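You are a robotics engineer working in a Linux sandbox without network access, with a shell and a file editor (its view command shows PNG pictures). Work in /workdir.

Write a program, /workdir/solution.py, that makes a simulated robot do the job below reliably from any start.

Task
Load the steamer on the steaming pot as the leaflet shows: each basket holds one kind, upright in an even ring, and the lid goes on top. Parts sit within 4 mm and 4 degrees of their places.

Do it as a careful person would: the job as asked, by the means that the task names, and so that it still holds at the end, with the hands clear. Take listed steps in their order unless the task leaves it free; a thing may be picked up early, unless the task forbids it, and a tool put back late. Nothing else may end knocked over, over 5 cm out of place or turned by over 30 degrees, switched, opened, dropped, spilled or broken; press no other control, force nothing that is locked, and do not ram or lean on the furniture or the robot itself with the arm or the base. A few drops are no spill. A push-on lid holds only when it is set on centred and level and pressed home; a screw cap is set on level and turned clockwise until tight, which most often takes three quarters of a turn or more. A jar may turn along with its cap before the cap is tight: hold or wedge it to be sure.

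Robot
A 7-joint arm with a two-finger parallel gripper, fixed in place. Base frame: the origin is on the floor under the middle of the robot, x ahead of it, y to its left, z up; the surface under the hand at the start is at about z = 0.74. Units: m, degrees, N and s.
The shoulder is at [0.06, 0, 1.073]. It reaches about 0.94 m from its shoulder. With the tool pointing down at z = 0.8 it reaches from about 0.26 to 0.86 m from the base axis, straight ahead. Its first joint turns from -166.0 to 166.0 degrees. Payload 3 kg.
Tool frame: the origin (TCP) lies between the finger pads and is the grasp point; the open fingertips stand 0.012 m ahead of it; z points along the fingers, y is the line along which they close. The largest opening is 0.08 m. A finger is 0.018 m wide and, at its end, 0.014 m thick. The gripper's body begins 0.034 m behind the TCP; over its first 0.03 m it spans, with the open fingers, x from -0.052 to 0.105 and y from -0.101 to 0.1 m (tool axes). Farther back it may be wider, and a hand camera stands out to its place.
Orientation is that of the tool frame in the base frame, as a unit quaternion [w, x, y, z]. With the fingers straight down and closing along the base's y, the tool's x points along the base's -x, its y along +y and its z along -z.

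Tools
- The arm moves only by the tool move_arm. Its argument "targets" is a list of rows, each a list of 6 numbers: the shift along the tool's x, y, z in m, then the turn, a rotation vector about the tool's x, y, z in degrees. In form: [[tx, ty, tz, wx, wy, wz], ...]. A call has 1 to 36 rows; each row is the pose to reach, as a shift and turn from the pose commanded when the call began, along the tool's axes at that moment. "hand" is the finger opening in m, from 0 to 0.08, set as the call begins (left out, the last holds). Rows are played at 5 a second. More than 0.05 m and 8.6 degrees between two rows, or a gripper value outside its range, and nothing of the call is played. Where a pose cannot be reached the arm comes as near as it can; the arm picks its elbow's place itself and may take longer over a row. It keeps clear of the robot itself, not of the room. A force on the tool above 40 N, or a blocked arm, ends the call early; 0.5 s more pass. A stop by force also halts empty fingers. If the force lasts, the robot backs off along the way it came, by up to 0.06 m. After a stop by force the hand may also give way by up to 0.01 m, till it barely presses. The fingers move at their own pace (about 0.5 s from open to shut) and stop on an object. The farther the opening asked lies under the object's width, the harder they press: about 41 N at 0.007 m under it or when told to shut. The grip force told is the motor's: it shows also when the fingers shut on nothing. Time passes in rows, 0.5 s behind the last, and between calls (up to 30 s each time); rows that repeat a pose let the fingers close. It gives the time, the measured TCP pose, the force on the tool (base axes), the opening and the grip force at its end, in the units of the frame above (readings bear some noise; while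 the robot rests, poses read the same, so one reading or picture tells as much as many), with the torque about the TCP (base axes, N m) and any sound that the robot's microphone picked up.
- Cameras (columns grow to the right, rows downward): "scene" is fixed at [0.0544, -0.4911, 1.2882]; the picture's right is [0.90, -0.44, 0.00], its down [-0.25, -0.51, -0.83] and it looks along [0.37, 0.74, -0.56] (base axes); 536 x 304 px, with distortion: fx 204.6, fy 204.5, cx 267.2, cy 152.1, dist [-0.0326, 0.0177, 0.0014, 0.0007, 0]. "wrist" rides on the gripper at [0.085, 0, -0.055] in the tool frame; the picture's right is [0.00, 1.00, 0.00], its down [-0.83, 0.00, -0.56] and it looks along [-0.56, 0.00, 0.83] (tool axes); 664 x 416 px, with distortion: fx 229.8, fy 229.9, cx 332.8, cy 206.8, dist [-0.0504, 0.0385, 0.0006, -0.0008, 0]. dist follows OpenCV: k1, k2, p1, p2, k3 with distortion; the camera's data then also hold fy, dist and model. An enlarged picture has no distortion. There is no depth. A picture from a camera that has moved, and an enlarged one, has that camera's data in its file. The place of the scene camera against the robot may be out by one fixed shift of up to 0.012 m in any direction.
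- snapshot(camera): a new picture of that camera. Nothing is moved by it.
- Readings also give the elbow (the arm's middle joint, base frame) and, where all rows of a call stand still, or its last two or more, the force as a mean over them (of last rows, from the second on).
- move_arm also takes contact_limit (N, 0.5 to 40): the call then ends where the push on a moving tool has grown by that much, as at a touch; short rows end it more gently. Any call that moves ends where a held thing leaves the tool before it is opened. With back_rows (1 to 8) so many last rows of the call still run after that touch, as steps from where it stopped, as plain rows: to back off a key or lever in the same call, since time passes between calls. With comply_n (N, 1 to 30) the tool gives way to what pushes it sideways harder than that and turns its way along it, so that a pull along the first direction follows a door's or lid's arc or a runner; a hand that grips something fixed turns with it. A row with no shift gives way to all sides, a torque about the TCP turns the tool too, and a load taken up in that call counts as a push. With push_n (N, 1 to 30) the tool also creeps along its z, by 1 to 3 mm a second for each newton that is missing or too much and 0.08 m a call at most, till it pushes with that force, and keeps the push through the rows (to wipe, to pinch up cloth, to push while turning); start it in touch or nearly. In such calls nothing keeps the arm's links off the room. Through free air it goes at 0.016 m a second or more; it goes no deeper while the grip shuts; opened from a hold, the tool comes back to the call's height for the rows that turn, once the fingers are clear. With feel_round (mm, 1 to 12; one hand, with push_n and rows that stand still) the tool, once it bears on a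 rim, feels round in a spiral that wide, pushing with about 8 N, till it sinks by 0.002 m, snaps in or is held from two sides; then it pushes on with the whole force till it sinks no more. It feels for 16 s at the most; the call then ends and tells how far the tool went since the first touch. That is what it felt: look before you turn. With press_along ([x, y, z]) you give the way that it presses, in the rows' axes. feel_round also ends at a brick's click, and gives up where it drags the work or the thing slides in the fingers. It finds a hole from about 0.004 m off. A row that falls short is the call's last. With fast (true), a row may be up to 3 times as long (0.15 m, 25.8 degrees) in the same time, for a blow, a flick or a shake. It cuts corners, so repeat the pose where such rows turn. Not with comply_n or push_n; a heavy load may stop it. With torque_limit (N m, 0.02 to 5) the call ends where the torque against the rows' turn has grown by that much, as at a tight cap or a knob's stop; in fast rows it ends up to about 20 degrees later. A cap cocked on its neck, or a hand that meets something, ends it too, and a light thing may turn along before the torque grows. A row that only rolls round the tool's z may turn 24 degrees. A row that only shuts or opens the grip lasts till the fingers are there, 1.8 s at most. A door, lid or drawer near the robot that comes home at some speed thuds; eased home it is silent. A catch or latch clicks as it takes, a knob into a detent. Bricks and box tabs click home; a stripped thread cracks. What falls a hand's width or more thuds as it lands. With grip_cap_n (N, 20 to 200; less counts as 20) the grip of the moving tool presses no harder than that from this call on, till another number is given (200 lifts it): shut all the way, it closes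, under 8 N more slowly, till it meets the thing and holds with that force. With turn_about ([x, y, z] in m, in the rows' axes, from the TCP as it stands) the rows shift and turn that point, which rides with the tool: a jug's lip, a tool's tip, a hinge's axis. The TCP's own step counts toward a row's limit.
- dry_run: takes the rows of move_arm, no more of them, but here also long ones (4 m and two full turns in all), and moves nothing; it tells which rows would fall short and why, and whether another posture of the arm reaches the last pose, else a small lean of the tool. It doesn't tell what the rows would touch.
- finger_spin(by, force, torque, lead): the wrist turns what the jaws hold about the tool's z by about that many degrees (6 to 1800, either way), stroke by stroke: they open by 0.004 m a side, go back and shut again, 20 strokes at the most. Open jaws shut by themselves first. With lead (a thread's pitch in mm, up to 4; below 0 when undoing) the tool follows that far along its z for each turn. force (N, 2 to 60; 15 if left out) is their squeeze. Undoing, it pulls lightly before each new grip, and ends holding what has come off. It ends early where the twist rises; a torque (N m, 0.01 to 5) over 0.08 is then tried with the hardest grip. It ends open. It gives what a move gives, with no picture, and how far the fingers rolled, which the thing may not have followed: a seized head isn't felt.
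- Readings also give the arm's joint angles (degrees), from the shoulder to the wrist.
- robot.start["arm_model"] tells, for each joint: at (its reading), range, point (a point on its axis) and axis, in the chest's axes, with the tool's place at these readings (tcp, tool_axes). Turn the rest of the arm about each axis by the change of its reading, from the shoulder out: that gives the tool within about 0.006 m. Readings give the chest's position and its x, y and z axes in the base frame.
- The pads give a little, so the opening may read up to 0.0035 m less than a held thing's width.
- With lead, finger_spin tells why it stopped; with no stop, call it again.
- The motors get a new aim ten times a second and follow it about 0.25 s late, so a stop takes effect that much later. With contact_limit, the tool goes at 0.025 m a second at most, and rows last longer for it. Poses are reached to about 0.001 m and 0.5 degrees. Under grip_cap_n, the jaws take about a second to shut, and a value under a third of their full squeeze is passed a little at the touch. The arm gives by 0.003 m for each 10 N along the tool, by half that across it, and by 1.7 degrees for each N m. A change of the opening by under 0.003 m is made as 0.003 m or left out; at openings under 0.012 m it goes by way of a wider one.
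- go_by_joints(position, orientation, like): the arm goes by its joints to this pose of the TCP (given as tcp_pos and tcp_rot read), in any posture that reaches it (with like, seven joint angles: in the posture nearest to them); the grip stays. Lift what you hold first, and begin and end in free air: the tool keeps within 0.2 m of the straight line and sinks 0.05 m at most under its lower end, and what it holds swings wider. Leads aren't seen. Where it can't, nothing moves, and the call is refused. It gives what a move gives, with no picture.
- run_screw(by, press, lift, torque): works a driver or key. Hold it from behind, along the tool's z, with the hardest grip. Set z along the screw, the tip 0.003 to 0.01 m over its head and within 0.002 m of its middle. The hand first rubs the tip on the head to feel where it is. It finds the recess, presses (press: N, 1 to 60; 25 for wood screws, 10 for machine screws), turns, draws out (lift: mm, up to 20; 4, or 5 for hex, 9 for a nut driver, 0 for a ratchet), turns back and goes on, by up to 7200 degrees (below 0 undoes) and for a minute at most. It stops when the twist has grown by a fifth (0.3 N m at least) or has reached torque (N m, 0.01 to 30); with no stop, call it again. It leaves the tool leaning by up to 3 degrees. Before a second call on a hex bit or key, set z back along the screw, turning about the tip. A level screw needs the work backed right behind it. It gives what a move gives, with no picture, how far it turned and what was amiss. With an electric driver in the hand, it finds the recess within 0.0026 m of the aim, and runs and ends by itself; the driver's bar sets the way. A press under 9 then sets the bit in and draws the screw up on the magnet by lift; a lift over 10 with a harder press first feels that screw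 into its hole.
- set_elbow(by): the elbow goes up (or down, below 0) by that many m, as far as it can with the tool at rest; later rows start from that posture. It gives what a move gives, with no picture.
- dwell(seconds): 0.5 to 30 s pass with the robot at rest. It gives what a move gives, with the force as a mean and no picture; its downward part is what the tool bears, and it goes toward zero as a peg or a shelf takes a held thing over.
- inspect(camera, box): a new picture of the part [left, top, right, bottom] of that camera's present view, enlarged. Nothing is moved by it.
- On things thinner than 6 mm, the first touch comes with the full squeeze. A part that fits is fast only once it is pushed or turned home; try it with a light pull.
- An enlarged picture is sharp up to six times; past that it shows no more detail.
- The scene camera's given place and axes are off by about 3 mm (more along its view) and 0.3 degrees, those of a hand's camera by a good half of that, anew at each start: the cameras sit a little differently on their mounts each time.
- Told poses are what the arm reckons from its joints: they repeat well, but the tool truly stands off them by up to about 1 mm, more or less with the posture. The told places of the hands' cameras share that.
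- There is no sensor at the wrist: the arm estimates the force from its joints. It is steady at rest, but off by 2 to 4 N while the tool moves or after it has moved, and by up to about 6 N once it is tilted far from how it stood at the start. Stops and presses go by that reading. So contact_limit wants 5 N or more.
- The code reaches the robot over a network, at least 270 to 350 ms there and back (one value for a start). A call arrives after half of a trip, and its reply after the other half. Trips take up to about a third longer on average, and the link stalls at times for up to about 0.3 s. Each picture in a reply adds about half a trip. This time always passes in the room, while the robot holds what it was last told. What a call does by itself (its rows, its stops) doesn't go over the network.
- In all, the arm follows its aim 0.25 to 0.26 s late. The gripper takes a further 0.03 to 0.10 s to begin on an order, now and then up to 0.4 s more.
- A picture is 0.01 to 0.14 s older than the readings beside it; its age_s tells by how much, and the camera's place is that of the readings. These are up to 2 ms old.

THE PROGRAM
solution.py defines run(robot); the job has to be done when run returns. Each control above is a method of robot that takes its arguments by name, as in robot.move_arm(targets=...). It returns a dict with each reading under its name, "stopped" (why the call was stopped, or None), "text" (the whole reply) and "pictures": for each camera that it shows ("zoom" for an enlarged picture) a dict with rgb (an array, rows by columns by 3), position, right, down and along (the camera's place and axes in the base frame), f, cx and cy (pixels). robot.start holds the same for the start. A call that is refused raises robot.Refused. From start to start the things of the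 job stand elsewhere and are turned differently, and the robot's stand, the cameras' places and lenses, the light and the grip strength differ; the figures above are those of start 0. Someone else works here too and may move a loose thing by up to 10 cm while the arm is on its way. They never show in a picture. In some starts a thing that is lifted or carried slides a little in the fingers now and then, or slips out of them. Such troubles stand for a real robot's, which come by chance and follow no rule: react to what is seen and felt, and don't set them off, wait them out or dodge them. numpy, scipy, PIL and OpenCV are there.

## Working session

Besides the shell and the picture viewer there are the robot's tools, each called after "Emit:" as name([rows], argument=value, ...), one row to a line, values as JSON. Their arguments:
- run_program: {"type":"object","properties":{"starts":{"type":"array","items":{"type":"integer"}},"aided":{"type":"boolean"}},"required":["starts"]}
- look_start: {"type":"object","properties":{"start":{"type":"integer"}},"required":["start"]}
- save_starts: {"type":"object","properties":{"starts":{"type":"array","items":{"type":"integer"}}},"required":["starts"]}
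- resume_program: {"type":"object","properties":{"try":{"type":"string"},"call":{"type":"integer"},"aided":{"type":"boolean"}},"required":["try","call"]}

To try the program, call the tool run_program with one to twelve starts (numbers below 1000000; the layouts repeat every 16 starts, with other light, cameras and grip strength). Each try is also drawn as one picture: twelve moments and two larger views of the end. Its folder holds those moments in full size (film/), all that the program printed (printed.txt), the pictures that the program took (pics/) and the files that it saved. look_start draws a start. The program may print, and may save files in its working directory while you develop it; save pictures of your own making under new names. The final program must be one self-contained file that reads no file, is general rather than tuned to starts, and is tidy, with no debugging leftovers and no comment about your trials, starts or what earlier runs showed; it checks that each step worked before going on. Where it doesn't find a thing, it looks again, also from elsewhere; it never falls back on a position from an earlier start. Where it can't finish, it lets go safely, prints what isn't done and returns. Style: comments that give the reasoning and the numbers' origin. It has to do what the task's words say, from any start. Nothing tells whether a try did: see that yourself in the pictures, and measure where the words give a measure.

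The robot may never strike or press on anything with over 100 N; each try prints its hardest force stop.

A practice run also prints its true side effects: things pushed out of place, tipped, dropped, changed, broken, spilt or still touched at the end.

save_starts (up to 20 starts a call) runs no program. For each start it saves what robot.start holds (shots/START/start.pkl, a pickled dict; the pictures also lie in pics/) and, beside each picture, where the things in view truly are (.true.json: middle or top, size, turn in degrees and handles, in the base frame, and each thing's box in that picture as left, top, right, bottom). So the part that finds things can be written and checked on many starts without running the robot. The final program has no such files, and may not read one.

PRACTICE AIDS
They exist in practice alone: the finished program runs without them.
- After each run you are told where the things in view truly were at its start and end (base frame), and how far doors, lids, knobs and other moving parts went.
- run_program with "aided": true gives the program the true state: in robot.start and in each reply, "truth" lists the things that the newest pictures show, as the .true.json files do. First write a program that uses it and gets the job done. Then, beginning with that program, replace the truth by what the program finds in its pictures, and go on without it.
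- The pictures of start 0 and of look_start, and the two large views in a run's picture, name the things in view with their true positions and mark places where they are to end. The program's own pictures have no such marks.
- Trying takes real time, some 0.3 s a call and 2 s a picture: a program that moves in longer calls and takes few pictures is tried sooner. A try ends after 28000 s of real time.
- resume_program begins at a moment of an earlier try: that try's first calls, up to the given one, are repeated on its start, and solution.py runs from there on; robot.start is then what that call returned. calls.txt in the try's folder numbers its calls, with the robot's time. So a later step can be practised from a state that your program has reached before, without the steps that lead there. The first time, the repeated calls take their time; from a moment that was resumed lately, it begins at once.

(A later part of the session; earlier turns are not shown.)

```bash
cd /workdir && for s in 51; do echo == $s; awk '/^#/{p=($2=="yellow")} p' runs/051_start$s/log.txt; done
```

```text
== 51
# yellow dumpling [687. 323. 750.]
39.14 39.1 30.13 1.1 30.2 0.5 30.2 0.6 30.2 0.8 30.2 0.8 30.80
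39.21 39.3 30.41 1.3 30.2 0.5 30.2 0.7 30.2 1.0 30.2 0.5 30.98
39.53 39.3 30.46 1.3 30.4 0.1 30.4 0.0 30.4 0.1 30.4 0.2 30.72
33.89 34.4 30.17 5.8 30.4 0.1 30.4 0.1 30.4 0.5 30.4 0.0 30.70
34.08 34.4 29.89 2.1 30.9 0.1 30.9 0.2 30.9 0.2 30.9 0.0 30.70
34.13 33.8 29.88 1.4 30.0 0.6 30.0 0.1 30.0 0.6 30.0 0.1 30.51
33.74 34.0 29.78 1.7 29.4 0.1 29.4 0.1 29.4 0.2 29.4 0.1 29.96
33.47 33.4 29.39 1.1 29.4 0.2 29.4 0.0 29.4 0.0 29.4 0.1 29.65
32.94 33.4 29.12 1.2 29.4 0.0 29.4 0.1 29.4 0.1 29.4 0.0 29.56
38.07 38.2 29.04 1.4 29.4 0.0 29.4 0.1 29.4 0.1 29.4 0.1 29.55
38.23 38.2 28.95 1.1 29.4 0.0 29.4 0.1 29.4 0.1 29.4 0.1 29.55
32.88 33.4 28.68 1.2 28.6 1.0 28.3 0.3 28.3 0.3 28.3 0.2 29.03
32.66 32.3 28.47 1.6 28.6 0.4 28.6 1.0 28.6 0.5 28.6 0.7 29.28
36.88 36.5 28.06 1.1 26.2 3.0 29.2 0.1 29.2 0.1 29.2 0.1 29.28
37.63 37.2 28.57 1.3 28.3 0.7 28.3 0.6 28.3 1.0 28.3 0.7 29.32
32.61 32.3 28.85 1.1 29.4 0.1 29.4 0.1 29.4 0.0 29.4 0.0 29.32
32.51 32.3 28.58 1.6 28.6 0.2 28.3 0.2 28.6 0.7 28.6 0.7 29.34
31.93 31.5 27.99 1.5 27.7 0.9 27.7 0.6 27.7 1.3 27.7 1.8 29.39
32.81 32.8 28.83 1.1 28.8 0.1 28.8 0.0 28.8 0.1 28.8 0.0 29.06
37.40 37.8 28.53 1.1 28.8 0.0 28.8 0.0 28.8 0.1 28.8 0.0 28.93
36.62 36.7 27.53 1.3 26.0 2.5 26.0 2.0 26.0 2.3 26.0 2.2 28.93
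37.50 38.0 28.37 1.3 28.1 0.4 28.1 0.2 28.1 0.1 28.1 0.8 28.81
37.35 37.2 28.32 1.1 28.1 0.1 28.1 0.0 28.1 0.6 28.1 0.4 28.72
31.88 32.1 27.97 2.6 28.3 0.7 28.3 0.6 28.3 0.0 28.3 0.1 28.67
36.17 36.3 27.10 1.2 26.0 2.1 26.0 2.2 26.0 2.8 26.0 2.4 28.67
32.17 32.1 28.41 1.4 28.1 0.7 28.1 0.4 28.1 0.4 28.1 0.2 28.63
37.26 37.2 28.12 1.5 28.1 0.8 28.1 0.5 28.1 0.4 28.1 0.3 28.65
35.87 36.1 27.14 1.6 25.6 2.5 25.6 2.2 25.6 2.2 25.6 2.5 28.65
31.35 31.7 27.40 1.5 25.8 2.3 25.8 2.3 25.8 2.1 25.8 1.9 28.65
31.22 30.9 27.34 1.3 27.3 1.4 27.3 1.9 27.3 1.8 27.3 1.5 28.65
31.56 31.3 27.63 1.1 27.5 1.2 27.5 1.5 27.5 1.2 27.5 1.7 29.03
31.75 31.5 27.96 1.2 27.7 0.6 27.9 1.3 27.7 1.7 27.7 1.3 29.31
37.64 37.8 28.65 1.3 29.0 0.1 29.0 0.1 29.0 0.1 29.0 0.0 29.18
31.71 31.9 27.62 1.6 26.0 2.0 26.0 1.9 26.0 2.4 26.0 2.4 29.18
36.83 37.0 28.01 1.5 28.1 0.9 28.1 0.8 28.3 1.0 28.1 0.1 29.11
37.66 38.0 28.73 1.2 29.2 0.1 29.2 0.0 29.2 0.1 29.2 0.1 29.11
# yellow dumpling [703. 260. 750.]
39.26 39.1 30.22 1.1 30.2 0.3 30.2 0.6 30.2 0.4 30.2 0.8 30.72
34.57 34.2 30.44 1.1 30.2 0.2 30.2 0.2 30.2 0.9 30.2 0.1 30.74
34.42 34.2 30.17 5.9 30.2 0.2 30.2 0.4 30.2 0.3 30.2 0.2 30.67
33.71 33.4 29.87 1.1 27.9 1.8 30.9 0.1 30.9 0.0 30.9 0.1 30.67
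34.15 33.8 30.35 1.1 30.9 0.0 30.9 0.1 30.9 0.2 30.9 0.1 30.67
38.78 38.9 29.89 1.3 29.8 0.7 29.8 0.6 29.8 0.2 29.8 0.3 30.53
34.30 33.8 30.05 1.1 30.0 0.6 30.0 0.4 30.0 0.2 29.8 0.6 30.47
34.06 34.0 30.27 1.5 30.0 0.2 30.0 0.6 30.0 0.2 30.0 0.4 30.51
33.56 34.0 29.69 1.5 30.0 0.0 30.0 0.1 30.0 0.2 30.0 0.1 30.32
33.11 33.0 29.25 1.6 29.2 0.6 29.2 0.2 29.2 0.7 29.2 0.9 30.21
38.50 38.0 29.35 1.3 29.2 0.5 29.2 1.0 29.2 0.5 29.2 0.4 30.17
38.42 38.2 29.28 1.6 29.0 0.0 29.0 0.0 29.0 0.0 29.0 0.1 29.50
32.57 33.0 28.49 1.3 29.0 0.1 29.0 0.1 29.0 0.0 29.0 0.1 29.26
32.46 33.0 28.23 1.4 28.1 0.8 28.1 0.3 28.1 1.2 28.1 0.2 29.12
31.71 32.1 27.95 2.0 28.1 0.0 28.1 0.0 28.1 0.0 28.1 0.1 28.54
36.90 37.2 27.92 1.3 28.1 0.2 28.1 0.2 28.1 0.0 28.1 0.0 28.33
35.98 36.1 27.12 2.0 26.9 0.0 26.9 0.7 26.9 0.2 26.9 0.2 27.97
31.62 31.9 27.75 1.3 27.9 0.0 27.9 0.0 27.9 0.1 27.9 0.0 27.96
30.62 30.9 26.82 5.9 27.1 0.6 27.1 0.5 27.1 0.2 27.1 0.0 27.64
31.08 31.1 27.06 1.5 27.1 0.2 27.1 0.1 27.1 0.0 27.1 0.6 27.52
30.68 31.1 26.86 1.2 27.1 0.2 27.1 0.1 27.1 0.0 27.1 0.0 27.30
35.53 35.1 26.37 1.3 26.2 0.5 26.2 0.4 26.2 0.1 26.2 0.6 27.07
34.41 34.2 25.63 1.5 25.6 0.5 25.6 1.4 25.6 1.0 25.6 1.2 27.17
34.99 34.7 25.88 1.3 25.8 1.0 25.8 1.2 25.8 1.3 25.8 1.5 27.38
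35.39 35.9 26.59 6.0 26.9 0.6 26.9 0.1 27.1 0.4 26.9 0.3 27.32
29.80 29.8 26.05 1.1 26.0 0.6 26.0 0.5 26.0 0.8 26.0 1.2 27.27
35.76 36.1 26.61 1.3 27.1 0.0 27.1 0.1 27.1 0.0 27.1 0.0 27.20
30.21 30.0 26.46 1.6 26.2 0.5 26.2 0.8 26.2 1.3 26.2 0.6 27.31
35.67 35.3 26.54 1.3 26.5 0.2 26.5 0.0 26.5 0.5 26.5 0.9 27.25
30.67 30.4 26.55 1.5 26.7 0.1 26.7 0.6 26.7 0.3 26.7 0.4 27.28
35.36 35.7 26.22 1.1 24.8 3.1 24.6 2.2 24.6 2.0 24.6 2.5 27.28
35.40 35.5 26.41 2.0 26.5 0.0 26.5 0.1 26.5 0.1 26.5 0.0 26.87
29.67 29.4 25.88 1.6 26.5 0.1 26.5 0.1 26.5 0.0 26.5 0.0 26.68
34.78 34.4 25.76 1.2 25.6 0.2 25.6 1.0 25.6 0.9 25.4 0.5 26.62
29.67 29.6 25.67 1.6 25.6 0.4 25.6 0.7 25.6 0.3 25.6 0.4 26.48
29.66 29.6 25.55 1.9 25.6 0.1 25.6 0.0 25.6 0.1 25.6 0.0 25.98
# yellow dumpling [700. 439. 740.]
34.24 34.7 30.10 1.1 29.8 0.9 29.8 0.4 29.8 0.8 29.8 0.0 30.45
34.06 33.8 30.17 1.7 30.0 1.0 30.0 1.0 30.0 0.7 30.0 1.1 30.80
34.27 34.0 29.97 1.2 30.2 0.5 30.2 1.3 30.2 1.3 30.2 0.2 31.09
40.06 40.3 30.87 1.1 31.3 0.0 31.3 0.1 31.3 0.1 31.3 0.0 31.09
39.34 39.3 30.21 5.9 30.4 1.2 30.4 0.7 30.4 0.4 30.4 1.0 31.22
39.63 39.5 30.50 5.9 30.7 0.3 30.7 0.1 30.7 1.0 30.7 0.5 31.31
34.66 34.7 30.65 1.3 30.7 0.4 30.7 0.1 30.7 1.0 30.7 0.6 31.39
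39.76 39.7 31.00 1.3 30.7 0.0 30.7 0.0 30.7 0.0 30.7 0.0 30.98
33.80 33.6 29.99 1.8 29.8 0.7 29.8 0.6 29.8 0.9 29.8 1.2 31.02
38.96 38.9 30.08 1.3 30.0 0.6 30.0 1.1 30.0 0.9 30.0 0.9 31.16
34.20 34.0 30.37 1.5 30.2 0.9 30.2 1.0 30.2 0.7 30.2 1.1 31.31
34.68 34.2 30.94 1.7 31.3 0.1 31.3 0.1 31.3 0.2 31.3 0.1 31.31
34.79 34.2 31.04 1.6 31.3 0.0 31.3 0.0 31.3 0.0 31.3 0.1 31.31
34.26 34.2 30.25 5.9 30.4 0.6 30.4 0.5 30.4 0.9 30.4 0.8 31.37
35.05 35.5 31.03 1.6 31.5 0.1 31.5 0.1 31.5 0.0 31.5 0.0 31.37
34.44 34.4 30.62 1.7 30.7 0.3 30.7 0.6 30.7 0.5 30.7 0.9 31.48
34.72 34.7 30.79 1.6 30.7 0.2 30.7 0.4 30.7 0.2 30.7 0.2 31.24
39.71 39.7 30.45 5.9 30.7 0.1 30.7 0.0 30.7 0.0 30.7 0.1 30.94
39.46 39.7 30.47 2.0 30.7 0.0 30.7 0.1 30.7 0.0 30.7 0.0 30.83
38.57 38.6 29.66 2.1 29.2 0.1 29.4 0.1 29.2 0.1 29.2 0.1 29.94
33.27 33.2 29.05 1.4 29.2 0.1 29.2 0.0 29.2 0.0 29.2 0.1 29.52
32.21 32.1 28.13 1.3 26.7 3.2 26.7 3.0 26.9 3.6 26.9 3.5 29.52
32.21 31.7 28.02 1.6 28.6 3.2 28.6 2.8 28.6 3.0 28.6 3.5 29.52
36.96 36.5 28.10 1.4 26.7 3.0 26.7 3.7 26.7 3.6 26.9 3.8 29.52
31.94 31.7 27.94 1.1 28.6 3.6 28.6 3.2 28.6 3.4 28.6 2.9 29.52
33.26 33.6 29.06 1.3 29.0 0.7 29.0 0.8 29.0 1.4 29.0 0.7 29.87
33.00 33.0 29.17 1.5 29.0 0.2 29.0 0.0 29.0 0.2 29.0 0.2 29.46
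37.66 37.8 28.73 1.1 29.0 0.1 29.0 0.1 29.0 0.1 29.0 0.1 29.27
37.87 37.8 28.71 1.2 29.0 0.1 29.0 0.0 29.0 0.2 29.0 0.0 29.17
31.31 31.9 27.48 1.4 27.3 0.2 27.3 0.1 27.3 0.8 27.3 0.0 28.30
31.59 31.5 27.84 1.7 27.3 0.0 27.3 0.1 27.3 0.1 27.3 0.1 27.79
30.45 30.4 26.53 1.6 27.3 2.6 27.3 3.2 27.3 3.1 27.3 3.2 27.79
30.87 31.3 26.65 1.3 27.1 3.4 27.1 3.4 27.1 3.5 27.1 3.1 27.79
35.28 35.1 26.02 1.1 24.8 3.6 24.6 2.7 24.6 2.1 24.6 3.0 27.79
30.29 30.7 26.56 1.2 25.2 3.3 24.8 2.6 24.8 2.7 24.8 3.1 27.79
31.42 31.7 27.41 1.3 27.7 0.0 27.7 0.0 27.7 0.2 27.7 0.0 27.79
# yellow dumpling [470. 122. 740.]
33.49 33.8 29.79 1.8 30.0 0.1 30.0 0.1 30.0 0.1 30.0 0.0 30.26
34.08 34.0 29.92 1.4 30.0 0.1 30.0 0.0 30.0 0.0 30.0 0.0 30.10
33.67 34.0 29.80 1.1 30.0 0.0 30.0 0.1 30.0 0.0 30.0 0.0 30.07
33.65 34.0 29.44 1.1 29.2 0.2 29.2 0.8 29.2 0.1 29.2 0.0 29.81
38.46 38.2 29.44 1.3 29.4 0.7 29.4 0.4 29.4 0.7 29.4 0.7 29.99
33.49 33.4 29.44 1.7 29.4 0.3 29.4 0.3 29.4 0.4 29.4 0.4 29.96
38.11 38.4 29.11 5.9 29.4 0.1 29.4 0.2 29.4 0.2 29.4 0.3 29.82
33.55 33.4 29.54 1.6 29.4 0.0 29.4 0.0 29.4 0.0 29.4 0.0 29.57
32.67 32.3 28.68 1.7 28.6 1.0 28.6 0.9 28.6 0.5 28.6 0.9 29.62
38.20 38.6 29.15 1.2 29.6 0.1 29.6 0.0 29.6 0.1 29.6 0.0 29.62
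38.09 37.6 29.07 1.2 28.8 1.3 28.8 0.9 28.8 1.3 28.8 1.1 29.92
33.18 32.8 28.95 1.5 29.0 0.1 29.0 0.3 29.0 0.3 29.0 0.2 29.60
32.27 31.9 28.42 1.6 28.1 0.4 28.1 0.4 28.1 0.5 28.1 0.6 29.28
32.93 33.2 28.97 1.1 29.2 0.2 29.2 0.0 29.2 0.1 29.2 0.6 29.28
32.43 32.1 28.22 1.6 27.9 0.1 27.9 0.0 27.9 0.1 27.9 0.0 28.48
31.32 31.1 27.50 1.1 27.9 0.1 27.9 0.0 27.9 0.0 27.9 0.0 28.13
36.48 37.0 27.22 1.3 27.1 0.6 27.3 0.2 27.1 1.0 27.1 0.8 28.10
36.90 37.2 27.71 1.2 28.1 0.0 28.1 0.1 28.1 0.1 28.1 0.0 28.10
35.85 36.1 26.97 1.1 21.8 17.7 27.1 0.5 27.1 0.7 27.1 0.2 27.97
30.50 30.0 26.59 1.8 24.8 2.4 27.7 0.1 27.7 0.2 27.7 0.1 27.92
36.13 35.7 27.36 1.3 27.7 0.0 27.7 0.0 27.7 0.1 27.7 0.1 27.85
35.93 35.7 27.02 1.1 26.9 0.4 26.9 0.4 26.9 0.1 26.9 0.4 27.54
30.69 30.9 26.61 1.1 26.9 0.5 27.1 0.4 26.9 0.2 26.9 0.7 27.53
30.97 31.1 26.74 4.2 27.1 1.2 27.1 0.3 27.1 0.0 27.1 0.8 27.57
35.16 35.1 26.20 1.0 21.0 17.9 26.2 1.2 26.2 0.1 26.2 0.2 27.31
35.02 35.3 26.06 1.1 26.2 0.6 26.2 0.5 26.2 0.5 26.2 0.7 27.19
30.85 31.3 26.58 1.4 26.5 0.1 26.5 1.1 26.5 0.0 26.5 0.1 27.14
29.61 29.4 25.73 1.6 25.6 0.5 25.6 0.7 25.6 0.9 25.6 0.5 26.92
35.50 35.7 26.37 1.2 26.7 0.0 26.7 0.0 26.7 0.1 26.7 0.1 26.85
34.08 33.6 25.29 1.1 24.1 2.7 24.1 2.4 23.9 1.9 23.9 2.6 26.85
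29.13 29.2 25.27 1.1 25.2 1.1 25.2 1.4 25.2 1.1 25.2 1.2 26.89
30.43 30.2 26.13 3.3 26.5 0.6 26.5 0.5 26.5 0.6 26.5 0.4 27.02
29.12 29.4 25.23 1.6 23.7 2.7 23.7 2.6 23.7 2.4 23.7 2.5 27.02
29.32 29.8 25.60 1.2 24.1 2.7 23.9 2.4 23.9 2.9 23.9 2.9 27.02
30.98 31.1 26.76 1.3 27.1 0.0 27.1 0.2 27.1 0.1 27.1 0.0 27.02
30.12 30.0 26.23 1.6 26.0 0.5 26.2 0.6 26.0 0.7 26.0 0.6 26.97
```

```bash
cd /workdir && cat > work/an51.py <<'EOF'
import numpy as np,sys
def load(s):
    out=[];cur=None
    for l in open(f'runs/051_start{s}/log.txt'):
        if l.startswith('#'):
            cur=[];out.append((l.strip(),cur))
        else: cur.append([float(x) for x in l.split()])
    return [(n,np.array(a)) for n,a in out if len(a)]
for s in (51,53,95,101):
    for n,a in load(s):
        wide,wg,ask,t=a[:,:4].T; g=a[:,4:12:2]; F=a[:,5:12:2]
        gm=g[:,1:].mean(1);Fm=F[:,1:].mean(1)
        aim=wg+np.round(ask-wg)
        if 'white' in n:
            o=np.argsort(-ask)
            print(s,n,len(a))
            print(' '.join('%.1f/%.1f/%.1f%s'%(ask[i],gm[i],Fm[i],'K' if F[i,0]>6 or (g[i,0]<gm[i]-.8) else '') for i in o))
EOF
python3 work/an51.py
```

```text
51 # white bun [618. 198. 750.] 70
40.7/40.9/0.1 40.7/41.2/0.2 40.6/40.9/0.2 40.6/40.9/0.4 40.6/40.3/0.4 40.4/40.3/0.4 40.4/40.3/0.6 40.4/40.3/0.5 40.4/40.1/0.7 40.4/40.1/0.2 40.3/39.9/0.6 40.3/39.9/0.6 40.2/39.9/1.1 40.2/40.1/0.6 40.1/41.2/0.0 40.1/39.9/0.6 40.1/38.2/1.7 40.1/41.2/0.1 40.1/38.2/1.3 40.0/39.9/0.6 40.0/39.9/0.7 40.0/39.9/0.7 40.0/39.1/1.2 40.0/39.9/0.5 39.9/39.9/0.6 39.9/38.0/1.6 39.9/38.1/9.0 39.9/38.2/1.5 39.9/38.2/1.6 39.9/39.9/0.3 39.9/39.9/0.8 39.9/39.7/0.7 39.8/38.2/1.9 39.8/39.5/1.1 39.8/39.7/0.8 39.7/38.4/1.5 39.7/37.8/2.1 39.6/39.7/0.7 39.5/39.5/0.9 39.5/38.0/1.8 39.5/39.5/1.0 39.5/38.0/1.7 39.5/37.8/1.9 39.5/39.5/0.7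 39.5/37.8/1.7 39.4/39.3/0.8 39.4/37.8/1.7 39.4/39.3/1.0 39.4/38.0/1.6 39.4/38.0/1.7 39.4/39.3/0.8 39.4/37.8/1.9 39.4/39.5/0.6 39.3/39.3/1.2 39.3/39.5/1.1 39.3/39.3/1.1 39.3/39.3/1.0 39.2/39.3/1.1 39.2/39.1/1.2 39.1/39.1/1.2 39.0/37.8/1.7 39.0/39.1/1.0 39.0/37.8/1.8 39.0/37.6/2.0 39.0/38.0/2.0 39.0/37.4/2.1 38.9/38.0/1.6 38.9/37.8/1.8 38.8/38.9/1.1 38.6/38.4/1.5
51 # white bun [701.  79. 740.] 70
42.1/42.0/0.1 42.1/42.0/0.4 41.9/42.0/0.0 41.5/42.0/0.4 41.4/41.4/0.3 41.4/42.2/0.0K 41.4/42.0/0.5 41.4/41.4/0.2 41.3/41.6/0.5 41.3/41.6/0.2 41.2/42.2/0.0K 41.2/42.2/0.0K 41.1/41.2/0.4 41.1/42.2/0.1 41.1/41.2/0.4 41.0/40.7/0.5 41.0/41.2/0.4 41.0/42.2/0.1 41.0/40.7/0.3 41.0/40.7/0.5 41.0/40.9/0.7 40.9/40.7/0.6 40.9/40.7/0.5 40.8/40.7/0.6 40.8/42.0/0.0K 40.8/40.7/1.1 40.7/40.5/1.8K 40.7/40.7/0.7 40.7/40.3/0.8 40.7/40.5/2.3K 40.6/40.7/0.6 40.6/40.5/1.1 40.6/39.1/1.9 40.5/38.6/1.8 40.4/40.1/0.5 40.3/40.1/0.7 40.3/38.9/1.6 40.2/40.5/0.6 40.2/39.9/0.9 40.2/39.9/0.9 40.2/39.9/1.0 40.1/38.4/2.0 40.1/39.9/1.1 40.1/40.1/0.6 40.1/40.1/1.1 40.1/38.4/1.9 40.1/38.6/1.7 40.0/39.9/0.9 40.0/39.9/0.9 39.9/38.6/1.6 39.9/39.5/1.1 39.9/38.9/1.4 39.8/39.7/1.1 39.8/39.7/1.2 39.8/38.9/1.6 39.8/38.4/1.7 39.8/39.7/1.3 39.8/38.9/1.7 39.7/38.2/1.8 39.7/38.6/1.9 39.7/38.9/1.8 39.6/38.2/2.2 39.6/38.6/2.0 39.6/38.4/1.7 39.6/38.6/1.7 39.5/38.2/2.2 39.5/38.2/2.0 39.5/38.4/1.9 39.4/38.6/1.7 39.3/38.0/2.1
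53 # white bun [656. 176. 750.] 70
40.7/41.3/0.1 40.5/40.5/0.4 40.4/40.6/0.2 40.4/40.6/0.0 40.3/40.6/0.3 40.3/40.6/0.0 40.2/40.6/0.0 40.2/40.4/0.7 40.2/40.4/0.9 40.1/40.5/0.4 40.1/40.5/0.6 40.1/40.4/0.7 40.1/40.4/0.5 40.0/41.3/0.1K 40.0/41.3/0.1K 40.0/40.4/0.6 40.0/39.9/0.3 40.0/40.0/0.3 40.0/39.8/0.5 40.0/40.3/0.4 40.0/40.2/0.7 39.9/40.4/0.4 39.9/39.8/0.8 39.9/38.2/1.7 39.9/38.2/2.0 39.9/39.8/1.0 39.8/39.9/0.6 39.8/40.0/0.7 39.8/39.9/0.6 39.8/38.1/1.6 39.8/39.6/0.3 39.7/38.1/1.8 39.6/38.1/1.6 39.6/39.8/0.6 39.6/37.9/1.5 39.5/39.4/0.4 39.5/39.6/0.5 39.5/39.8/0.7 39.5/37.9/1.9 39.4/39.6/0.8 39.4/39.8/0.7 39.4/39.3/0.8 39.3/39.3/0.8 39.3/39.4/0.6 39.3/39.4/0.9 39.3/39.3/1.0 39.2/39.4/0.5 39.2/39.0/0.7 39.2/39.4/0.9 39.2/39.6/0.8 39.1/39.1/1.0 39.1/39.4/0.6 39.1/39.1/0.9 39.1/39.1/1.2 39.0/39.3/1.0 39.0/39.4/0.8 39.0/39.1/0.7K 38.9/39.3/0.7 38.9/39.0/1.2 38.9/39.1/0.7 38.9/39.0/1.0 38.9/39.0/1.0 38.9/38.9/0.9K 38.9/39.1/0.8K 38.9/38.9/1.1 38.8/37.9/1.6 38.8/39.0/1.0 38.6/39.0/1.3K 38.5/37.8/2.0 38.4/38.5/1.4
53 # white bun [693. 331. 740.] 70
41.6/41.5/0.4 41.6/41.4/0.4 41.6/41.3/0.6 41.5/41.5/0.3 41.5/41.3/0.3 41.4/41.5/0.3 41.4/41.8/0.4 41.3/41.5/0.4 41.3/41.5/0.5 41.3/41.7/0.4 41.2/40.9/0.4 41.2/41.4/0.6 41.2/41.3/0.3 41.1/41.4/0.5 41.0/39.4/1.4 41.0/40.9/0.2 41.0/39.3/1.6 41.0/41.1/0.6 41.0/41.3/0.4 41.0/41.1/0.4 41.0/39.3/1.6 41.0/41.1/0.7 40.9/40.9/0.2 40.9/39.3/1.3 40.9/39.3/1.3 40.8/39.3/1.5 40.8/40.9/0.2 40.8/40.6/0.7 40.8/39.1/1.6 40.7/40.8/0.6 40.6/40.6/0.6 40.6/40.5/0.9 40.6/40.5/0.8 40.5/40.6/0.7 40.5/40.4/0.8 40.5/40.6/0.8 40.5/39.1/1.8 40.4/40.4/0.7 40.4/40.4/0.7 40.3/40.4/0.8 40.3/38.8/4.2K 40.3/40.6/0.1 40.2/40.4/0.6 40.2/37.1/8.6K 40.2/40.0/0.7 40.1/40.2/0.9K 40.1/40.2/1.2 40.1/40.4/1.2 40.1/40.0/0.6 40.0/40.2/1.0K 40.0/40.0/1.2 40.0/40.0/1.1 40.0/40.4/1.0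 40.0/39.3/1.4 40.0/40.2/0.8 40.0/40.0/1.0 39.9/39.1/1.7 39.9/39.1/1.6 39.8/39.8/1.1 39.7/39.1/1.8 39.7/39.1/2.0 39.7/40.0/1.2K 39.6/40.0/0.6K 39.6/39.8/1.3 39.6/38.9/1.9 39.6/38.4/1.1K 39.6/38.9/1.7 39.6/40.0/1.3 39.5/39.8/1.3 39.4/39.0/1.7
95 # white bun [601. 252. 749.] 70
41.9/42.2/0.1 41.8/42.2/0.1 41.7/41.8/0.6 41.6/41.4/0.5 41.5/42.2/0.0 41.4/41.4/0.3 41.4/41.4/0.4 41.4/41.4/0.4 41.3/41.4/0.2 41.3/41.0/0.8 41.2/41.0/0.3 41.2/41.4/0.4 41.2/41.0/0.7 41.1/41.4/0.5 41.1/42.2/0.1 41.1/41.4/0.3 41.0/41.0/0.2 41.0/41.0/0.3 41.0/40.7/0.6 41.0/41.0/0.7 41.0/42.2/0.1 41.0/42.2/0.1 40.9/42.2/0.1 40.9/41.0/0.5 40.9/40.7/0.9 40.8/39.1/1.9 40.8/40.7/1.0 40.8/41.0/0.7 40.8/40.7/1.4 40.8/40.7/0.9 40.7/40.7/0.6 40.7/41.3/0.2K 40.7/38.8/1.8 40.6/40.7/0.4 40.6/38.8/1.8 40.6/40.7/0.6 40.6/40.3/0.7 40.5/40.3/0.8 40.5/40.3/1.0 40.5/38.8/1.7 40.5/40.3/0.9 40.5/40.7/0.8 40.5/38.8/1.9 40.4/40.3/1.0 40.4/40.3/1.2 40.3/38.8/2.2 40.3/40.3/1.2 40.3/40.3/1.2 40.3/40.3/1.0 40.3/40.7/0.7 40.2/40.3/6.9K 40.2/40.3/1.0 40.2/40.3/1.0 40.1/40.3/1.0 40.1/39.9/1.3K 40.1/40.3/1.2 40.1/40.2/1.0 40.1/40.3/1.0 40.1/39.9/1.5 40.0/40.3/0.7 40.0/40.3/0.8 40.0/40.3/0.6 40.0/43.6/0.7K 39.9/39.9/1.5 39.9/40.3/1.2 39.9/38.4/2.3 39.8/39.9/1.2 39.8/39.5/1.5 39.7/39.9/1.2 39.7/39.5/1.4
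95 # white bun [669. 287. 749.] 70
41.3/41.4/0.5 41.3/41.0/0.5 41.3/41.4/0.3 41.1/41.0/0.2 41.1/41.0/0.2 41.1/41.0/0.5 41.0/41.0/0.4 41.0/41.0/0.3 41.0/41.4/0.2 41.0/41.0/0.3 41.0/40.7/0.5 41.0/41.0/0.4 40.9/40.7/0.6 40.8/41.8/0.0K 40.8/40.7/0.7 40.8/41.8/0.1 40.8/41.0/0.3 40.7/41.0/0.2 40.7/40.7/0.6 40.7/41.8/0.0K 40.6/40.7/0.9 40.6/40.7/0.4 40.6/41.0/0.3 40.6/41.8/0.1 40.6/40.3/0.5 40.5/40.3/0.8 40.5/40.6/0.5 40.5/38.8/1.7 40.4/41.4/0.0K 40.4/40.3/0.5 40.4/40.3/0.7 40.4/40.3/0.4 40.4/40.7/0.8 40.3/40.3/0.7 40.3/38.8/1.7 40.3/39.9/1.3 40.2/40.3/0.7 40.2/38.4/2.1 40.2/40.3/1.0 40.2/40.3/0.7 40.2/39.9/0.7 40.1/40.3/0.9 40.1/38.4/2.0 40.0/39.9/0.6 40.0/38.8/2.1 40.0/40.3/1.0 40.0/39.9/1.3 39.9/39.5/1.1 39.9/38.4/1.8 39.9/39.9/1.0 39.9/39.9/1.2 39.9/39.5/1.1 39.9/40.3/1.0 39.8/39.9/1.2 39.8/40.3/0.8 39.8/38.4/8.7K 39.8/38.4/2.2 39.7/40.3/0.8 39.7/38.4/2.1 39.7/39.9/0.6 39.7/39.9/0.8 39.7/43.2/0.5K 39.7/39.9/0.9 39.6/39.5/0.9 39.4/39.1/1.3 39.4/38.0/2.1 39.4/38.4/2.0 39.4/39.5/1.2 39.2/39.1/1.3 39.1/39.0/1.1K
101 # white bun [606. 225. 749.] 70
41.2/42.3/0.1K 41.0/40.8/0.5 41.0/41.0/0.5 40.9/41.0/0.2 40.9/39.1/1.5 40.9/40.6/0.8 40.8/40.6/0.7 40.8/40.8/0.4 40.8/41.3/0.3K 40.8/41.0/0.3 40.7/40.8/0.5 40.7/40.8/0.8K 40.7/40.6/0.7 40.6/38.9/1.3 40.6/38.8/1.4 40.6/38.9/1.6 40.6/38.9/1.7 40.6/40.5/0.6 40.6/39.9/1.0 40.5/38.9/1.8 40.5/40.9/0.3 40.5/40.5/0.5 40.4/38.8/1.5 40.4/38.8/1.4 40.4/38.8/1.6 40.4/40.3/0.5 40.4/38.8/1.5 40.4/38.8/1.5 40.4/40.1/1.1 40.4/40.1/0.9 40.4/38.9/1.5 40.3/38.8/1.7 40.3/40.3/0.7 40.2/38.9/1.5 40.2/39.9/1.1 40.1/40.1/0.8 40.1/38.4/2.0 40.1/38.4/1.7 40.0/38.8/1.5 40.0/38.8/1.8 40.0/38.8/1.5 40.0/38.8/1.7 40.0/38.8/1.6 40.0/39.9/0.9 39.9/38.4/1.6 39.9/39.9/0.9 39.8/38.5/2.1 39.8/39.8/1.1 39.8/38.6/1.9 39.8/39.6/1.2 39.8/38.2/1.9 39.7/38.4/1.8 39.7/38.6/1.5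 39.7/39.8/1.1 39.7/39.4/1.1 39.7/38.4/1.7 39.7/38.8/1.9 39.7/39.8/1.0 39.6/38.4/1.8 39.6/38.2/1.6 39.6/38.8/1.3 39.5/39.6/0.9 39.5/38.2/2.3 39.5/39.6/1.3 39.5/38.2/1.9 39.5/38.2/1.8 39.4/38.1/2.2 39.4/38.2/1.8 39.3/38.4/2.1 39.3/38.1/2.0
101 # white bun [657. 175. 749.] 70
40.9/41.0/0.3 40.9/41.0/0.2 40.9/40.8/0.2 40.8/41.0/0.3 40.8/41.0/0.3K 40.8/41.8/0.1K 40.8/40.8/0.5 40.8/41.8/0.0 40.6/40.1/0.6 40.6/40.6/0.4 40.6/41.7/0.1 40.5/40.5/0.2 40.5/41.7/0.1K 40.5/40.6/0.1 40.5/40.3/0.9 40.5/40.1/0.4 40.5/41.7/0.1 40.5/40.6/0.5 40.4/41.5/0.1 40.4/40.6/0.3 40.4/40.5/0.5 40.4/38.6/1.8 40.4/41.5/0.1 40.4/41.7/0.1K 40.4/40.5/0.5 40.3/41.5/0.1K 40.2/40.3/0.5 40.2/40.4/0.7K 40.2/38.4/1.6 40.1/38.4/1.4 40.1/38.4/1.6 40.1/39.8/1.1 40.0/39.8/0.9 40.0/39.8/0.9 40.0/38.2/1.8 39.9/38.4/1.9 39.9/39.8/0.8 39.8/39.8/0.9 39.8/39.8/0.6 39.7/38.4/1.4 39.7/39.6/0.9 39.7/38.2/1.5 39.6/39.4/1.2 39.6/39.6/0.8 39.6/38.2/1.6 39.6/39.4/1.3 39.6/38.2/1.5 39.5/38.2/1.9 39.5/39.3/1.1 39.5/38.1/2.0 39.5/38.1/1.9 39.5/39.6/0.7 39.5/39.6/1.0 39.5/39.1/1.0 39.4/38.2/1.8 39.4/38.1/1.7 39.3/39.4/1.3 39.3/38.2/1.5 39.3/38.1/1.7 39.3/38.2/1.6 39.3/38.2/1.7 39.2/38.2/1.8 39.2/39.3/1.1 39.2/38.1/1.8 39.2/38.2/1.9 39.1/38.4/1.6 39.1/38.2/1.8 39.0/38.2/1.5 38.9/38.9/1.1 38.6/38.6/1.7
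```

```bash
cd /workdir && for s in 95 53; do echo == $s; awk '/^#/{p=($2=="yellow"); if(p)print; next} p{printf "%s>%s:%s/%s:%s/%.1f | ", $2,$3,$5,$6,$9,($8+$10+$12)/3; n++; if(n%4==0)print ""}' runs/051_start$s/log.txt; done
```

```text
== 95
# yellow dumpling [679. 161. 749.]
39.5>30.13:28.5/2.1:28.5/2.3 | 38.4>30.11:30.4/0.1:30.4/0.0 | 38.4>29.92:29.6/0.2:29.6/0.3 | 33.4>29.75:29.6/0.1:29.6/0.5 | 
33.8>29.47:29.6/0.1:29.6/0.4 | 33.8>29.40:28.9/0.0:28.9/0.1 | 33.1>28.81:28.9/0.1:28.9/0.4 | 33.1>28.97:29.3/0.8:29.3/0.5 | 
33.1>29.20:29.3/0.5:29.3/0.3 | 38.4>29.18:29.3/0.1:29.3/0.1 | 38.4>28.95:29.3/0.0:29.3/0.1 | 33.1>28.59:28.1/0.5:28.1/0.9 | 
33.4>28.87:29.3/0.0:29.3/0.1 | 37.2>28.22:28.5/0.6:28.5/0.4 | 37.2>28.56:28.5/0.1:28.5/0.4 | 32.7>28.69:28.5/0.1:28.5/0.1 | 
32.7>28.14:28.5/0.1:28.5/0.1 | 31.5>27.36:27.7/1.1:27.7/1.2 | 32.7>28.41:28.9/0.0:28.9/0.1 | 37.6>28.44:28.9/0.0:28.9/0.1 | 
36.9>27.57:27.7/0.7:27.7/0.6 | 37.6>28.24:28.1/1.0:28.1/0.5 | 36.9>28.34:28.1/0.6:28.1/0.6 | 31.9>28.15:28.1/0.5:28.1/0.3 | 
36.1>27.11:27.4/1.1:27.4/0.9 | 32.3>28.41:28.5/0.1:28.5/0.0 | 37.2>28.09:28.5/0.1:28.5/0.0 | 35.3>27.06:25.8/2.9:25.8/2.9 | 
31.9>27.32:26.2/2.3:25.8/2.3 | 31.2>27.26:27.4/1.2:27.4/1.2 | 31.2>27.76:27.4/1.0:27.4/0.9 | 31.5>27.67:27.7/1.0:27.7/0.7 | 
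36.9>28.07:27.7/0.8:27.7/1.0 | 31.9>27.31:27.0/1.6:27.0/0.9 | 36.1>27.48:27.4/1.3:27.4/0.9 | 37.2>28.26:28.5/0.3:28.5/0.2 | 
# yellow dumpling [655. 211. 749.]
39.5>30.22:30.4/0.2:30.4/0.2 | 34.6>30.22:30.4/0.1:30.4/0.0 | 34.6>29.90:29.6/0.4:29.6/0.5 | 33.4>29.59:29.6/0.2:29.6/0.4 | 
33.8>29.98:29.6/0.3:29.6/0.7 | 38.8>29.62:30.0/0.8:30.0/0.6 | 33.8>30.09:30.0/0.1:30.0/0.3 | 33.8>30.34:30.0/0.1:30.0/0.1 | 
33.1>29.45:29.3/1.4:29.3/0.6 | 33.1>29.16:29.3/0.1:29.3/0.6 | 38.4>29.31:29.3/0.6:29.6/0.4 | 38.4>29.15:27.4/2.3:27.4/2.1 | 
33.4>29.03:27.4/2.9:27.4/2.3 | 33.4>29.01:27.7/2.7:27.4/1.9 | 32.7>28.87:28.9/1.0:28.9/0.9 | 38.8>29.50:29.6/0.5:29.6/0.6 | 
37.6>29.06:28.9/0.8:28.9/0.7 | 33.8>29.88:30.0/0.1:30.0/0.1 | 33.1>28.96:29.3/0.0:29.3/0.4 | 33.1>29.41:29.3/0.5:29.3/0.3 | 
33.4>29.17:29.3/0.0:29.3/0.6 | 38.4>29.03:27.4/2.5:27.4/2.4 | 37.2>28.52:28.5/0.9:28.5/1.3 | 37.6>28.82:28.9/0.8:28.9/0.8 | 
37.6>29.31:28.9/1.1:28.9/1.0 | 33.1>28.90:29.3/0.9:29.3/0.6 | 38.4>29.53:29.3/0.7:29.3/0.5 | 33.4>29.38:29.3/0.4:29.3/0.3 | 
38.4>29.21:27.7/3.5:27.4/2.5 | 33.4>29.28:29.3/0.1:29.3/0.1 | 37.2>28.57:28.5/0.1:28.5/0.4 | 37.6>28.52:28.5/0.0:28.5/0.5 | 
32.7>28.35:28.5/0.1:28.5/0.1 | 36.5>27.97:27.7/0.6:27.7/0.8 | 31.5>27.90:27.7/0.2:27.7/0.9 | 31.9>27.96:28.1/0.5:28.1/0.4 | 
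# yellow dumpling [515. 166. 740.]
33.8>30.10:30.0/0.7:30.0/0.6 | 34.2>30.38:30.0/0.2:30.0/0.3 | 34.2>29.76:28.1/2.1:28.1/1.9 | 39.1>30.36:30.4/0.5:30.4/0.3 | 
39.5>29.82:29.6/0.9:29.6/0.8 | 39.5>30.00:30.0/1.0:30.0/1.0 | 35.0>30.36:30.8/0.0:30.8/0.1 | 38.8>30.56:30.8/0.0:30.8/0.1 | 
33.8>29.93:30.0/0.2:30.0/1.1 | 39.1>30.24:30.4/0.7:30.4/1.0 | 34.2>30.66:30.4/0.3:30.4/0.3 | 34.6>30.84:30.4/0.4:30.4/0.1 | 
34.6>30.56:30.4/0.3:30.4/0.3 | 33.4>29.74:29.6/1.6:29.6/1.1 | 34.6>30.61:30.8/0.0:30.8/0.1 | 33.8>30.17:30.0/0.3:30.0/1.1 | 
33.8>30.51:31.2/0.0:31.2/0.1 | 39.9>30.41:30.0/0.8:30.0/0.9 | 40.3>30.75:30.4/0.6:30.4/0.2 | 38.4>29.71:29.6/0.6:29.6/0.9 | 
34.6>30.01:29.6/1.1:29.6/1.0 | 33.8>29.56:30.0/1.4:30.0/1.1 | 33.8>29.71:30.0/1.1:30.0/0.5 | 38.0>29.57:29.3/1.1:29.3/1.1 | 
33.4>29.37:29.6/0.2:29.6/0.8 | 34.6>30.43:30.8/0.0:30.8/0.1 | 33.4>30.19:30.8/0.1:30.8/0.1 | 39.5>30.16:30.8/0.0:30.8/0.1 | 
39.5>30.32:30.8/0.1:30.8/0.1 | 33.4>29.20:27.4/2.5:27.4/2.2 | 34.6>30.42:30.4/0.0:30.4/0.1 | 33.4>29.39:29.6/0.9:29.6/0.7 | 
33.4>29.47:29.6/0.5:29.6/0.5 | 37.6>28.74:28.9/1.0:28.9/0.7 | 33.1>29.04:29.3/1.0:29.3/0.6 | 34.2>29.84:30.0/0.1:30.0/0.0 | 
== 53
# yellow dumpling [592. 320. 750.]
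39.1>30.13:30.3/0.5:30.3/0.4 | 39.3>30.26:30.0/0.3:30.1/0.4 | 39.1>30.12:28.8/1.9:28.6/1.8 | 33.6>30.09:28.5/1.7:28.5/1.9 | 
34.5>29.83:29.8/1.0:29.8/0.8 | 33.8>29.96:30.0/0.1:30.0/0.7 | 34.0>30.16:30.1/0.5:30.1/0.6 | 34.2>30.35:30.4/0.3:30.4/0.7 | 
34.3>30.56:30.6/0.8:30.6/0.7 | 39.6>30.76:30.7/0.8:30.7/0.8 | 39.8>30.92:30.7/0.2:30.7/0.1 | 34.8>30.27:30.1/0.9:30.1/0.3 | 
34.0>30.19:30.3/0.6:30.3/0.6 | 38.2>29.70:29.7/0.2:29.5/1.0 | 39.6>30.19:28.5/2.1:28.5/1.4 | 33.4>30.24:30.6/1.0:30.6/0.1 | 
33.6>29.98:29.8/0.2:29.8/0.5 | 32.9>29.27:29.3/1.5:29.3/1.0 | 34.2>30.08:30.4/0.5:30.4/0.6 | 39.4>30.35:30.6/0.0:30.6/0.3 | 
38.5>29.49:28.1/2.3:28.1/1.9 | 39.1>30.33:30.1/0.5:30.1/0.2 | 39.1>30.13:30.3/0.6:30.3/0.5 | 34.3>30.01:30.3/0.0:30.3/0.0 | 
38.2>28.95:29.1/0.1:29.3/0.6 | 34.3>30.11:30.3/0.1:30.3/0.1 | 39.3>29.86:30.3/0.0:30.3/0.1 | 37.4>28.87:27.4/1.8:27.4/2.3 | 
33.4>29.12:28.1/3.4:27.4/1.9 | 32.5>29.06:27.9/3.4:27.4/1.9 | 33.4>29.35:29.5/0.5:29.5/0.4 | 32.5>29.16:27.8/2.5:28.1/2.9 | 
38.2>29.57:29.4/0.7:29.4/0.2 | 32.4>28.32:23.6/12.6:29.3/2.4 | 37.2>28.70:27.4/2.9:27.1/2.8 | 38.4>29.49:29.4/0.0:29.4/0.1 | 
# yellow dumpling [411.  39. 740.]
39.4>30.22:30.7/0.1:30.7/0.8 | 34.7>30.75:30.7/0.1:30.7/0.4 | 34.8>30.58:30.9/0.2:30.9/0.1 | 33.9>30.26:30.1/1.1:30.1/1.0 | 
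35.1>30.90:31.0/0.0:31.0/0.0 | 39.1>30.34:30.4/0.4:30.4/0.7 | 35.4>30.74:30.6/0.7:30.7/0.7 | 34.7>31.22:31.6/0.0:31.6/0.1 | 
34.7>30.59:30.7/0.8:30.7/0.3 | 33.8>30.18:30.1/0.6:30.1/0.7 | 39.1>30.30:30.4/0.7:30.4/0.7 | 39.4>30.37:30.6/0.8:30.6/0.6 | 
34.7>30.39:30.7/0.2:30.7/0.5 | 34.8>30.38:30.9/0.6:30.9/0.2 | 33.9>30.14:30.1/0.7:30.1/0.8 | 40.0>30.68:31.0/0.1:31.0/0.0 | 
39.1>29.94:28.3/2.4:28.3/1.7 | 34.3>30.92:31.3/0.0:31.3/0.0 | 34.3>30.01:28.5/1.6:28.5/1.7 | 34.3>30.56:30.7/0.6:30.7/0.9 | 
34.7>30.82:30.7/0.8:30.7/0.3 | 39.8>30.34:30.1/0.6:30.1/0.7 | 38.1>29.76:28.3/1.9:28.3/2.0 | 39.4>29.92:28.3/2.1:28.5/1.7 | 
39.4>30.41:30.6/0.0:30.6/0.3 | 33.6>29.88:29.8/0.7:29.8/0.8 | 39.8>30.41:30.7/0.0:30.7/0.1 | 33.8>30.19:30.0/0.9:30.0/0.8 | 
39.0>30.25:30.1/0.6:30.1/0.7 | 34.0>30.33:30.3/0.3:30.3/0.2 | 39.3>29.73:28.1/2.4:28.1/1.9 | 39.0>29.93:30.1/0.5:30.1/0.2 | 
33.1>29.53:29.5/0.6:29.8/1.8 | 38.9>29.60:30.1/0.5:30.1/0.8 | 34.0>29.83:30.1/0.1:30.1/0.1 | 34.0>29.53:29.7/1.1:29.5/1.2 | 
# yellow dumpling [758. 171. 740.]
34.3>30.10:30.4/0.1:30.4/0.0 | 34.3>30.19:30.4/0.0:30.4/0.1 | 33.4>29.64:29.8/0.7:29.8/1.0 | 39.8>30.56:30.7/0.1:30.7/0.1 | 
38.9>29.91:30.3/1.3:30.3/0.9 | 39.3>30.41:30.3/0.3:30.3/0.2 | 34.3>30.14:30.3/0.0:30.3/0.0 | 39.3>30.14:30.4/0.2:30.4/0.1 | 
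33.4>29.54:29.7/0.9:29.7/1.0 | 39.0>29.81:30.3/0.7:30.3/0.6 | 34.3>30.14:30.3/0.2:30.3/0.4 | 34.3>30.54:30.3/0.1:30.3/0.1 | 
34.3>30.35:30.3/0.0:30.3/0.0 | 33.3>29.40:29.7/1.1:29.8/1.2 | 34.9>30.54:30.9/0.0:30.9/0.1 | 33.9>30.14:30.1/1.0:30.1/0.9 | 
34.2>30.41:30.3/0.2:30.3/0.2 | 39.3>30.03:30.3/0.1:30.3/0.1 | 39.3>30.09:30.3/0.1:30.3/0.0 | 38.2>29.24:27.9/2.3:27.8/2.1 | 
33.8>29.52:28.2/3.2:28.5/3.6 | 33.1>29.02:28.1/3.0:28.1/3.0 | 33.1>28.90:24.4/13.0:29.5/2.2 | 37.6>28.98:29.5/2.7:29.5/2.6 | 
32.5>28.82:29.5/2.6:29.5/2.3 | 34.7>29.95:29.5/0.1:29.5/0.3 | 33.6>29.40:29.5/0.1:29.5/0.1 | 37.6>29.07:29.5/2.1:29.5/1.8 | 
38.5>29.23:29.5/0.3:29.5/0.3 | 32.5>28.18:26.2/3.9:29.0/3.3 | 33.0>29.41:29.5/1.1:29.5/1.3 | 33.6>29.22:29.5/0.3:29.5/0.1 | 
32.5>28.87:29.5/2.9:29.5/2.3 | 37.6>28.24:26.2/4.2:28.6/4.4 | 32.3>28.78:27.9/3.7:27.8/3.3 | 34.0>29.63:30.0/0.1:30.0/0.0 | 
```

```bash
cd /workdir && ls runs/051_start101 runs/051_start101/pics | head -20; ls shots | tr '\n' ' '; for s in 101; do echo == $s; awk '/^#/{p=($2=="yellow"); if(p)print; next} p{printf "%s>%s:%s/%s:%s/%.1f | ", $2,$3,$5,$6,$9,($8+$10+$12)/3; n++; if(n%4==0)print ""}' runs/051_start$s/log.txt; done; python3 - <<'EOF'
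import json,glob
for s in (51%16,101%16):
    for f in glob.glob(f'/workdir/shots/{s}/pics/*scene*.true.json')+glob.glob(f'/workdir/shots/{s}/*scene*.true.json'):
        d=json.load(open(f)); 
        it=d if isinstance(d,list) else d.get('things',d)
        print(s,f); print([ (t.get('name'),t.get('middle') or t.get('top')) for t in it if 'open' in str(t.get('name'))] if isinstance(it,list) else list(it.items())[:3])
EOF
```

```text
runs/051_start101:
calls.txt
film
film.png
log.txt
pics
printed.txt
solution.py

runs/051_start101/pics:
000_scene.json
000_scene.png
000_wrist.json
000_wrist.png
005_wrist.json
005_wrist.png
007_wrist.json
007_wrist.png
010_wrist.json
010_wrist.png
0 1 10 11 12 13 14 15 16 17 18 19 2 20 21 22 23 24 25 26 27 28 29 3 30 31 32 33 34 35 4 5 6 7 8 9 == 101
# yellow dumpling [592. 318. 749.]
39.4>30.13:30.6/0.5:30.6/0.3 | 39.6>30.34:30.6/0.1:30.6/0.1 | 39.6>30.21:30.6/0.1:30.6/0.3 | 33.7>30.18:30.6/0.0:30.6/0.2 | 
33.7>29.92:29.8/0.4:29.8/0.6 | 33.8>29.88:29.9/0.2:29.9/0.3 | 33.8>29.72:30.8/0.1:30.8/0.0 | 33.7>29.88:29.8/0.1:29.8/0.2 | 
33.8>29.70:29.9/0.4:29.9/0.3 | 38.9>29.71:29.9/0.4:29.9/0.4 | 38.9>29.71:29.9/0.1:29.9/0.2 | 34.0>29.40:29.1/0.4:29.1/0.5 | 
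34.2>29.51:29.2/0.6:29.2/0.5 | 37.2>28.81:27.4/2.6:27.4/2.7 | 38.2>29.31:29.4/0.3:29.4/0.7 | 33.3>29.70:29.6/0.3:29.6/0.5 | 
33.5>29.49:29.6/0.5:29.6/0.3 | 32.6>28.82:28.9/0.4:28.9/0.9 | 33.8>29.60:29.9/0.2:29.9/0.1 | 38.9>29.58:29.9/0.0:29.9/0.1 | 
38.1>28.64:27.5/2.4:27.5/2.3 | 38.4>29.48:29.6/0.7:29.6/0.4 | 38.6>29.61:29.8/0.2:29.8/0.5 | 33.7>29.51:29.8/0.4:29.8/0.4 | 
37.7>28.74:28.7/0.2:28.7/0.0 | 32.6>29.09:28.7/0.1:28.7/0.1 | 37.7>28.51:28.7/0.0:28.7/0.0 | 35.7>27.35:26.2/2.3:26.2/2.4 | 
31.3>27.61:27.4/0.9:27.4/1.4 | 31.5>27.76:27.7/0.9:27.7/0.8 | 31.6>27.96:27.9/0.9:27.9/0.8 | 31.8>27.93:28.1/0.3:28.1/0.3 | 
37.1>28.17:28.1/0.4:28.1/0.3 | 31.1>27.17:27.4/1.0:27.4/1.2 | 36.4>27.71:27.5/0.6:27.5/0.9 | 37.6>28.46:28.6/0.1:28.6/0.0 | 
# yellow dumpling [411.  38. 739.]
39.6>30.22:30.8/0.0:30.6/0.1 | 34.7>30.22:30.6/0.1:30.8/0.1 | 34.7>29.93:30.1/1.8:30.1/1.8 | 33.2>29.70:30.6/0.0:30.8/0.0 | 
33.7>30.18:29.9/1.2:29.9/1.2 | 38.9>30.15:29.9/0.3:29.9/0.2 | 34.0>29.96:29.9/0.0:29.9/0.1 | 34.0>29.98:29.9/0.1:29.9/0.1 | 
33.0>29.24:29.4/1.8:29.4/1.6 | 32.5>29.00:27.7/3.4:27.5/3.2 | 38.8>29.20:27.5/2.8:27.5/2.5 | 38.4>29.18:27.4/2.4:27.4/2.8 | 
33.3>29.06:27.5/2.0:27.5/2.5 | 33.5>29.04:27.4/2.0:27.4/2.3 | 32.5>28.90:29.2/3.4:29.2/2.9 | 38.2>29.45:29.9/2.7:29.9/2.6 | 
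37.9>28.86:27.5/3.9:27.5/3.5 | 33.5>29.85:29.9/1.2:29.9/1.9 | 33.0>28.93:29.8/3.7:29.8/3.7 | 33.7>29.49:29.9/1.0:29.9/0.8 | 
33.8>29.82:29.9/0.4:29.9/0.3 | 38.9>29.43:27.9/3.8:30.6/1.1 | 38.6>29.63:29.9/1.2:29.9/1.2 | 38.9>30.00:29.9/0.1:29.9/0.2 | 
38.9>29.84:29.9/0.2:29.9/0.1 | 33.0>28.97:27.5/3.0:27.7/3.4 | 38.8>29.59:29.9/0.8:29.9/0.8 | 33.8>29.85:29.9/0.5:29.9/0.3 | 
38.9>29.73:29.9/0.0:29.9/0.0 | 33.8>29.47:29.8/3.4:29.8/3.2 | 37.7>29.11:29.6/3.3:29.6/3.3 | 38.6>29.30:27.7/3.3:27.5/3.6 | 
32.6>29.18:29.6/3.5:29.6/3.4 | 38.6>29.25:27.7/3.4:27.9/3.4 | 32.6>29.21:29.6/3.4:29.6/3.7 | 33.7>29.24:27.7/4.2:27.7/3.1 | 
# yellow dumpling [759. 169. 739.]
33.7>30.10:29.9/0.9:29.9/0.9 | 33.8>30.47:30.9/0.1:30.9/0.3 | 34.0>29.93:29.9/0.1:29.9/0.1 | 38.9>30.13:29.9/0.0:29.9/0.1 | 
37.9>29.25:29.1/0.5:29.1/0.8 | 38.1>29.44:29.2/0.6:29.2/0.6 | 33.2>29.44:29.2/0.5:29.2/0.2 | 38.2>29.34:29.4/0.7:29.4/0.8 | 
32.5>29.05:27.4/3.1:27.4/2.6 | 38.2>29.10:29.1/0.0:29.1/0.4 | 33.2>29.08:29.2/0.2:29.2/0.4 | 33.2>29.44:29.2/0.1:29.2/0.1 | 
33.2>29.23:29.2/0.1:29.2/0.0 | 32.1>28.29:28.2/0.8:28.2/0.6 | 33.3>28.91:29.2/0.0:29.2/0.1 | 32.3>28.51:28.6/0.7:28.6/0.7 | 
32.5>28.68:28.6/0.3:28.6/0.4 | 37.6>28.50:28.6/0.6:28.6/0.4 | 37.6>28.75:28.7/0.1:28.7/0.5 | 36.7>28.15:27.9/0.9:27.9/0.8 | 
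33.0>28.34:28.1/1.1:28.1/0.5 | 32.1>27.69:26.4/2.6:26.2/2.4 | 32.1>27.57:27.5/1.1:27.5/1.0 | 36.6>27.58:27.5/0.8:27.5/0.6 | 
30.6>27.14:27.0/1.1:26.9/1.1 | 32.0>28.18:28.1/0.5:28.1/0.7 | 32.0>28.11:28.2/1.0:28.2/0.2 | 37.1>27.86:27.9/0.0:28.1/0.1 | 
37.1>27.82:28.1/0.0:28.1/0.0 | 30.9>26.55:25.3/3.0:25.3/2.4 | 31.3>27.78:28.2/0.1:28.2/0.0 | 31.3>26.98:25.2/2.2:25.2/2.4 | 
31.3>27.10:27.2/0.0:27.4/0.5 | 35.4>26.42:26.4/0.7:26.4/0.7 | 30.4>26.65:26.5/0.5:26.7/0.7 | 31.6>27.36:27.5/0.0:27.5/0.1 | 
3 /workdir/shots/3/pics/000_scene.true.json
[('open yellow dumpling', None), ('open yellow dumpling', None), ('open yellow dumpling', None), ('open yellow dumpling', None)]
5 /workdir/shots/5/pics/000_scene.true.json
[('open yellow dumpling', None), ('open yellow dumpling', None), ('open yellow dumpling', None), ('open yellow dumpling', None)]
```

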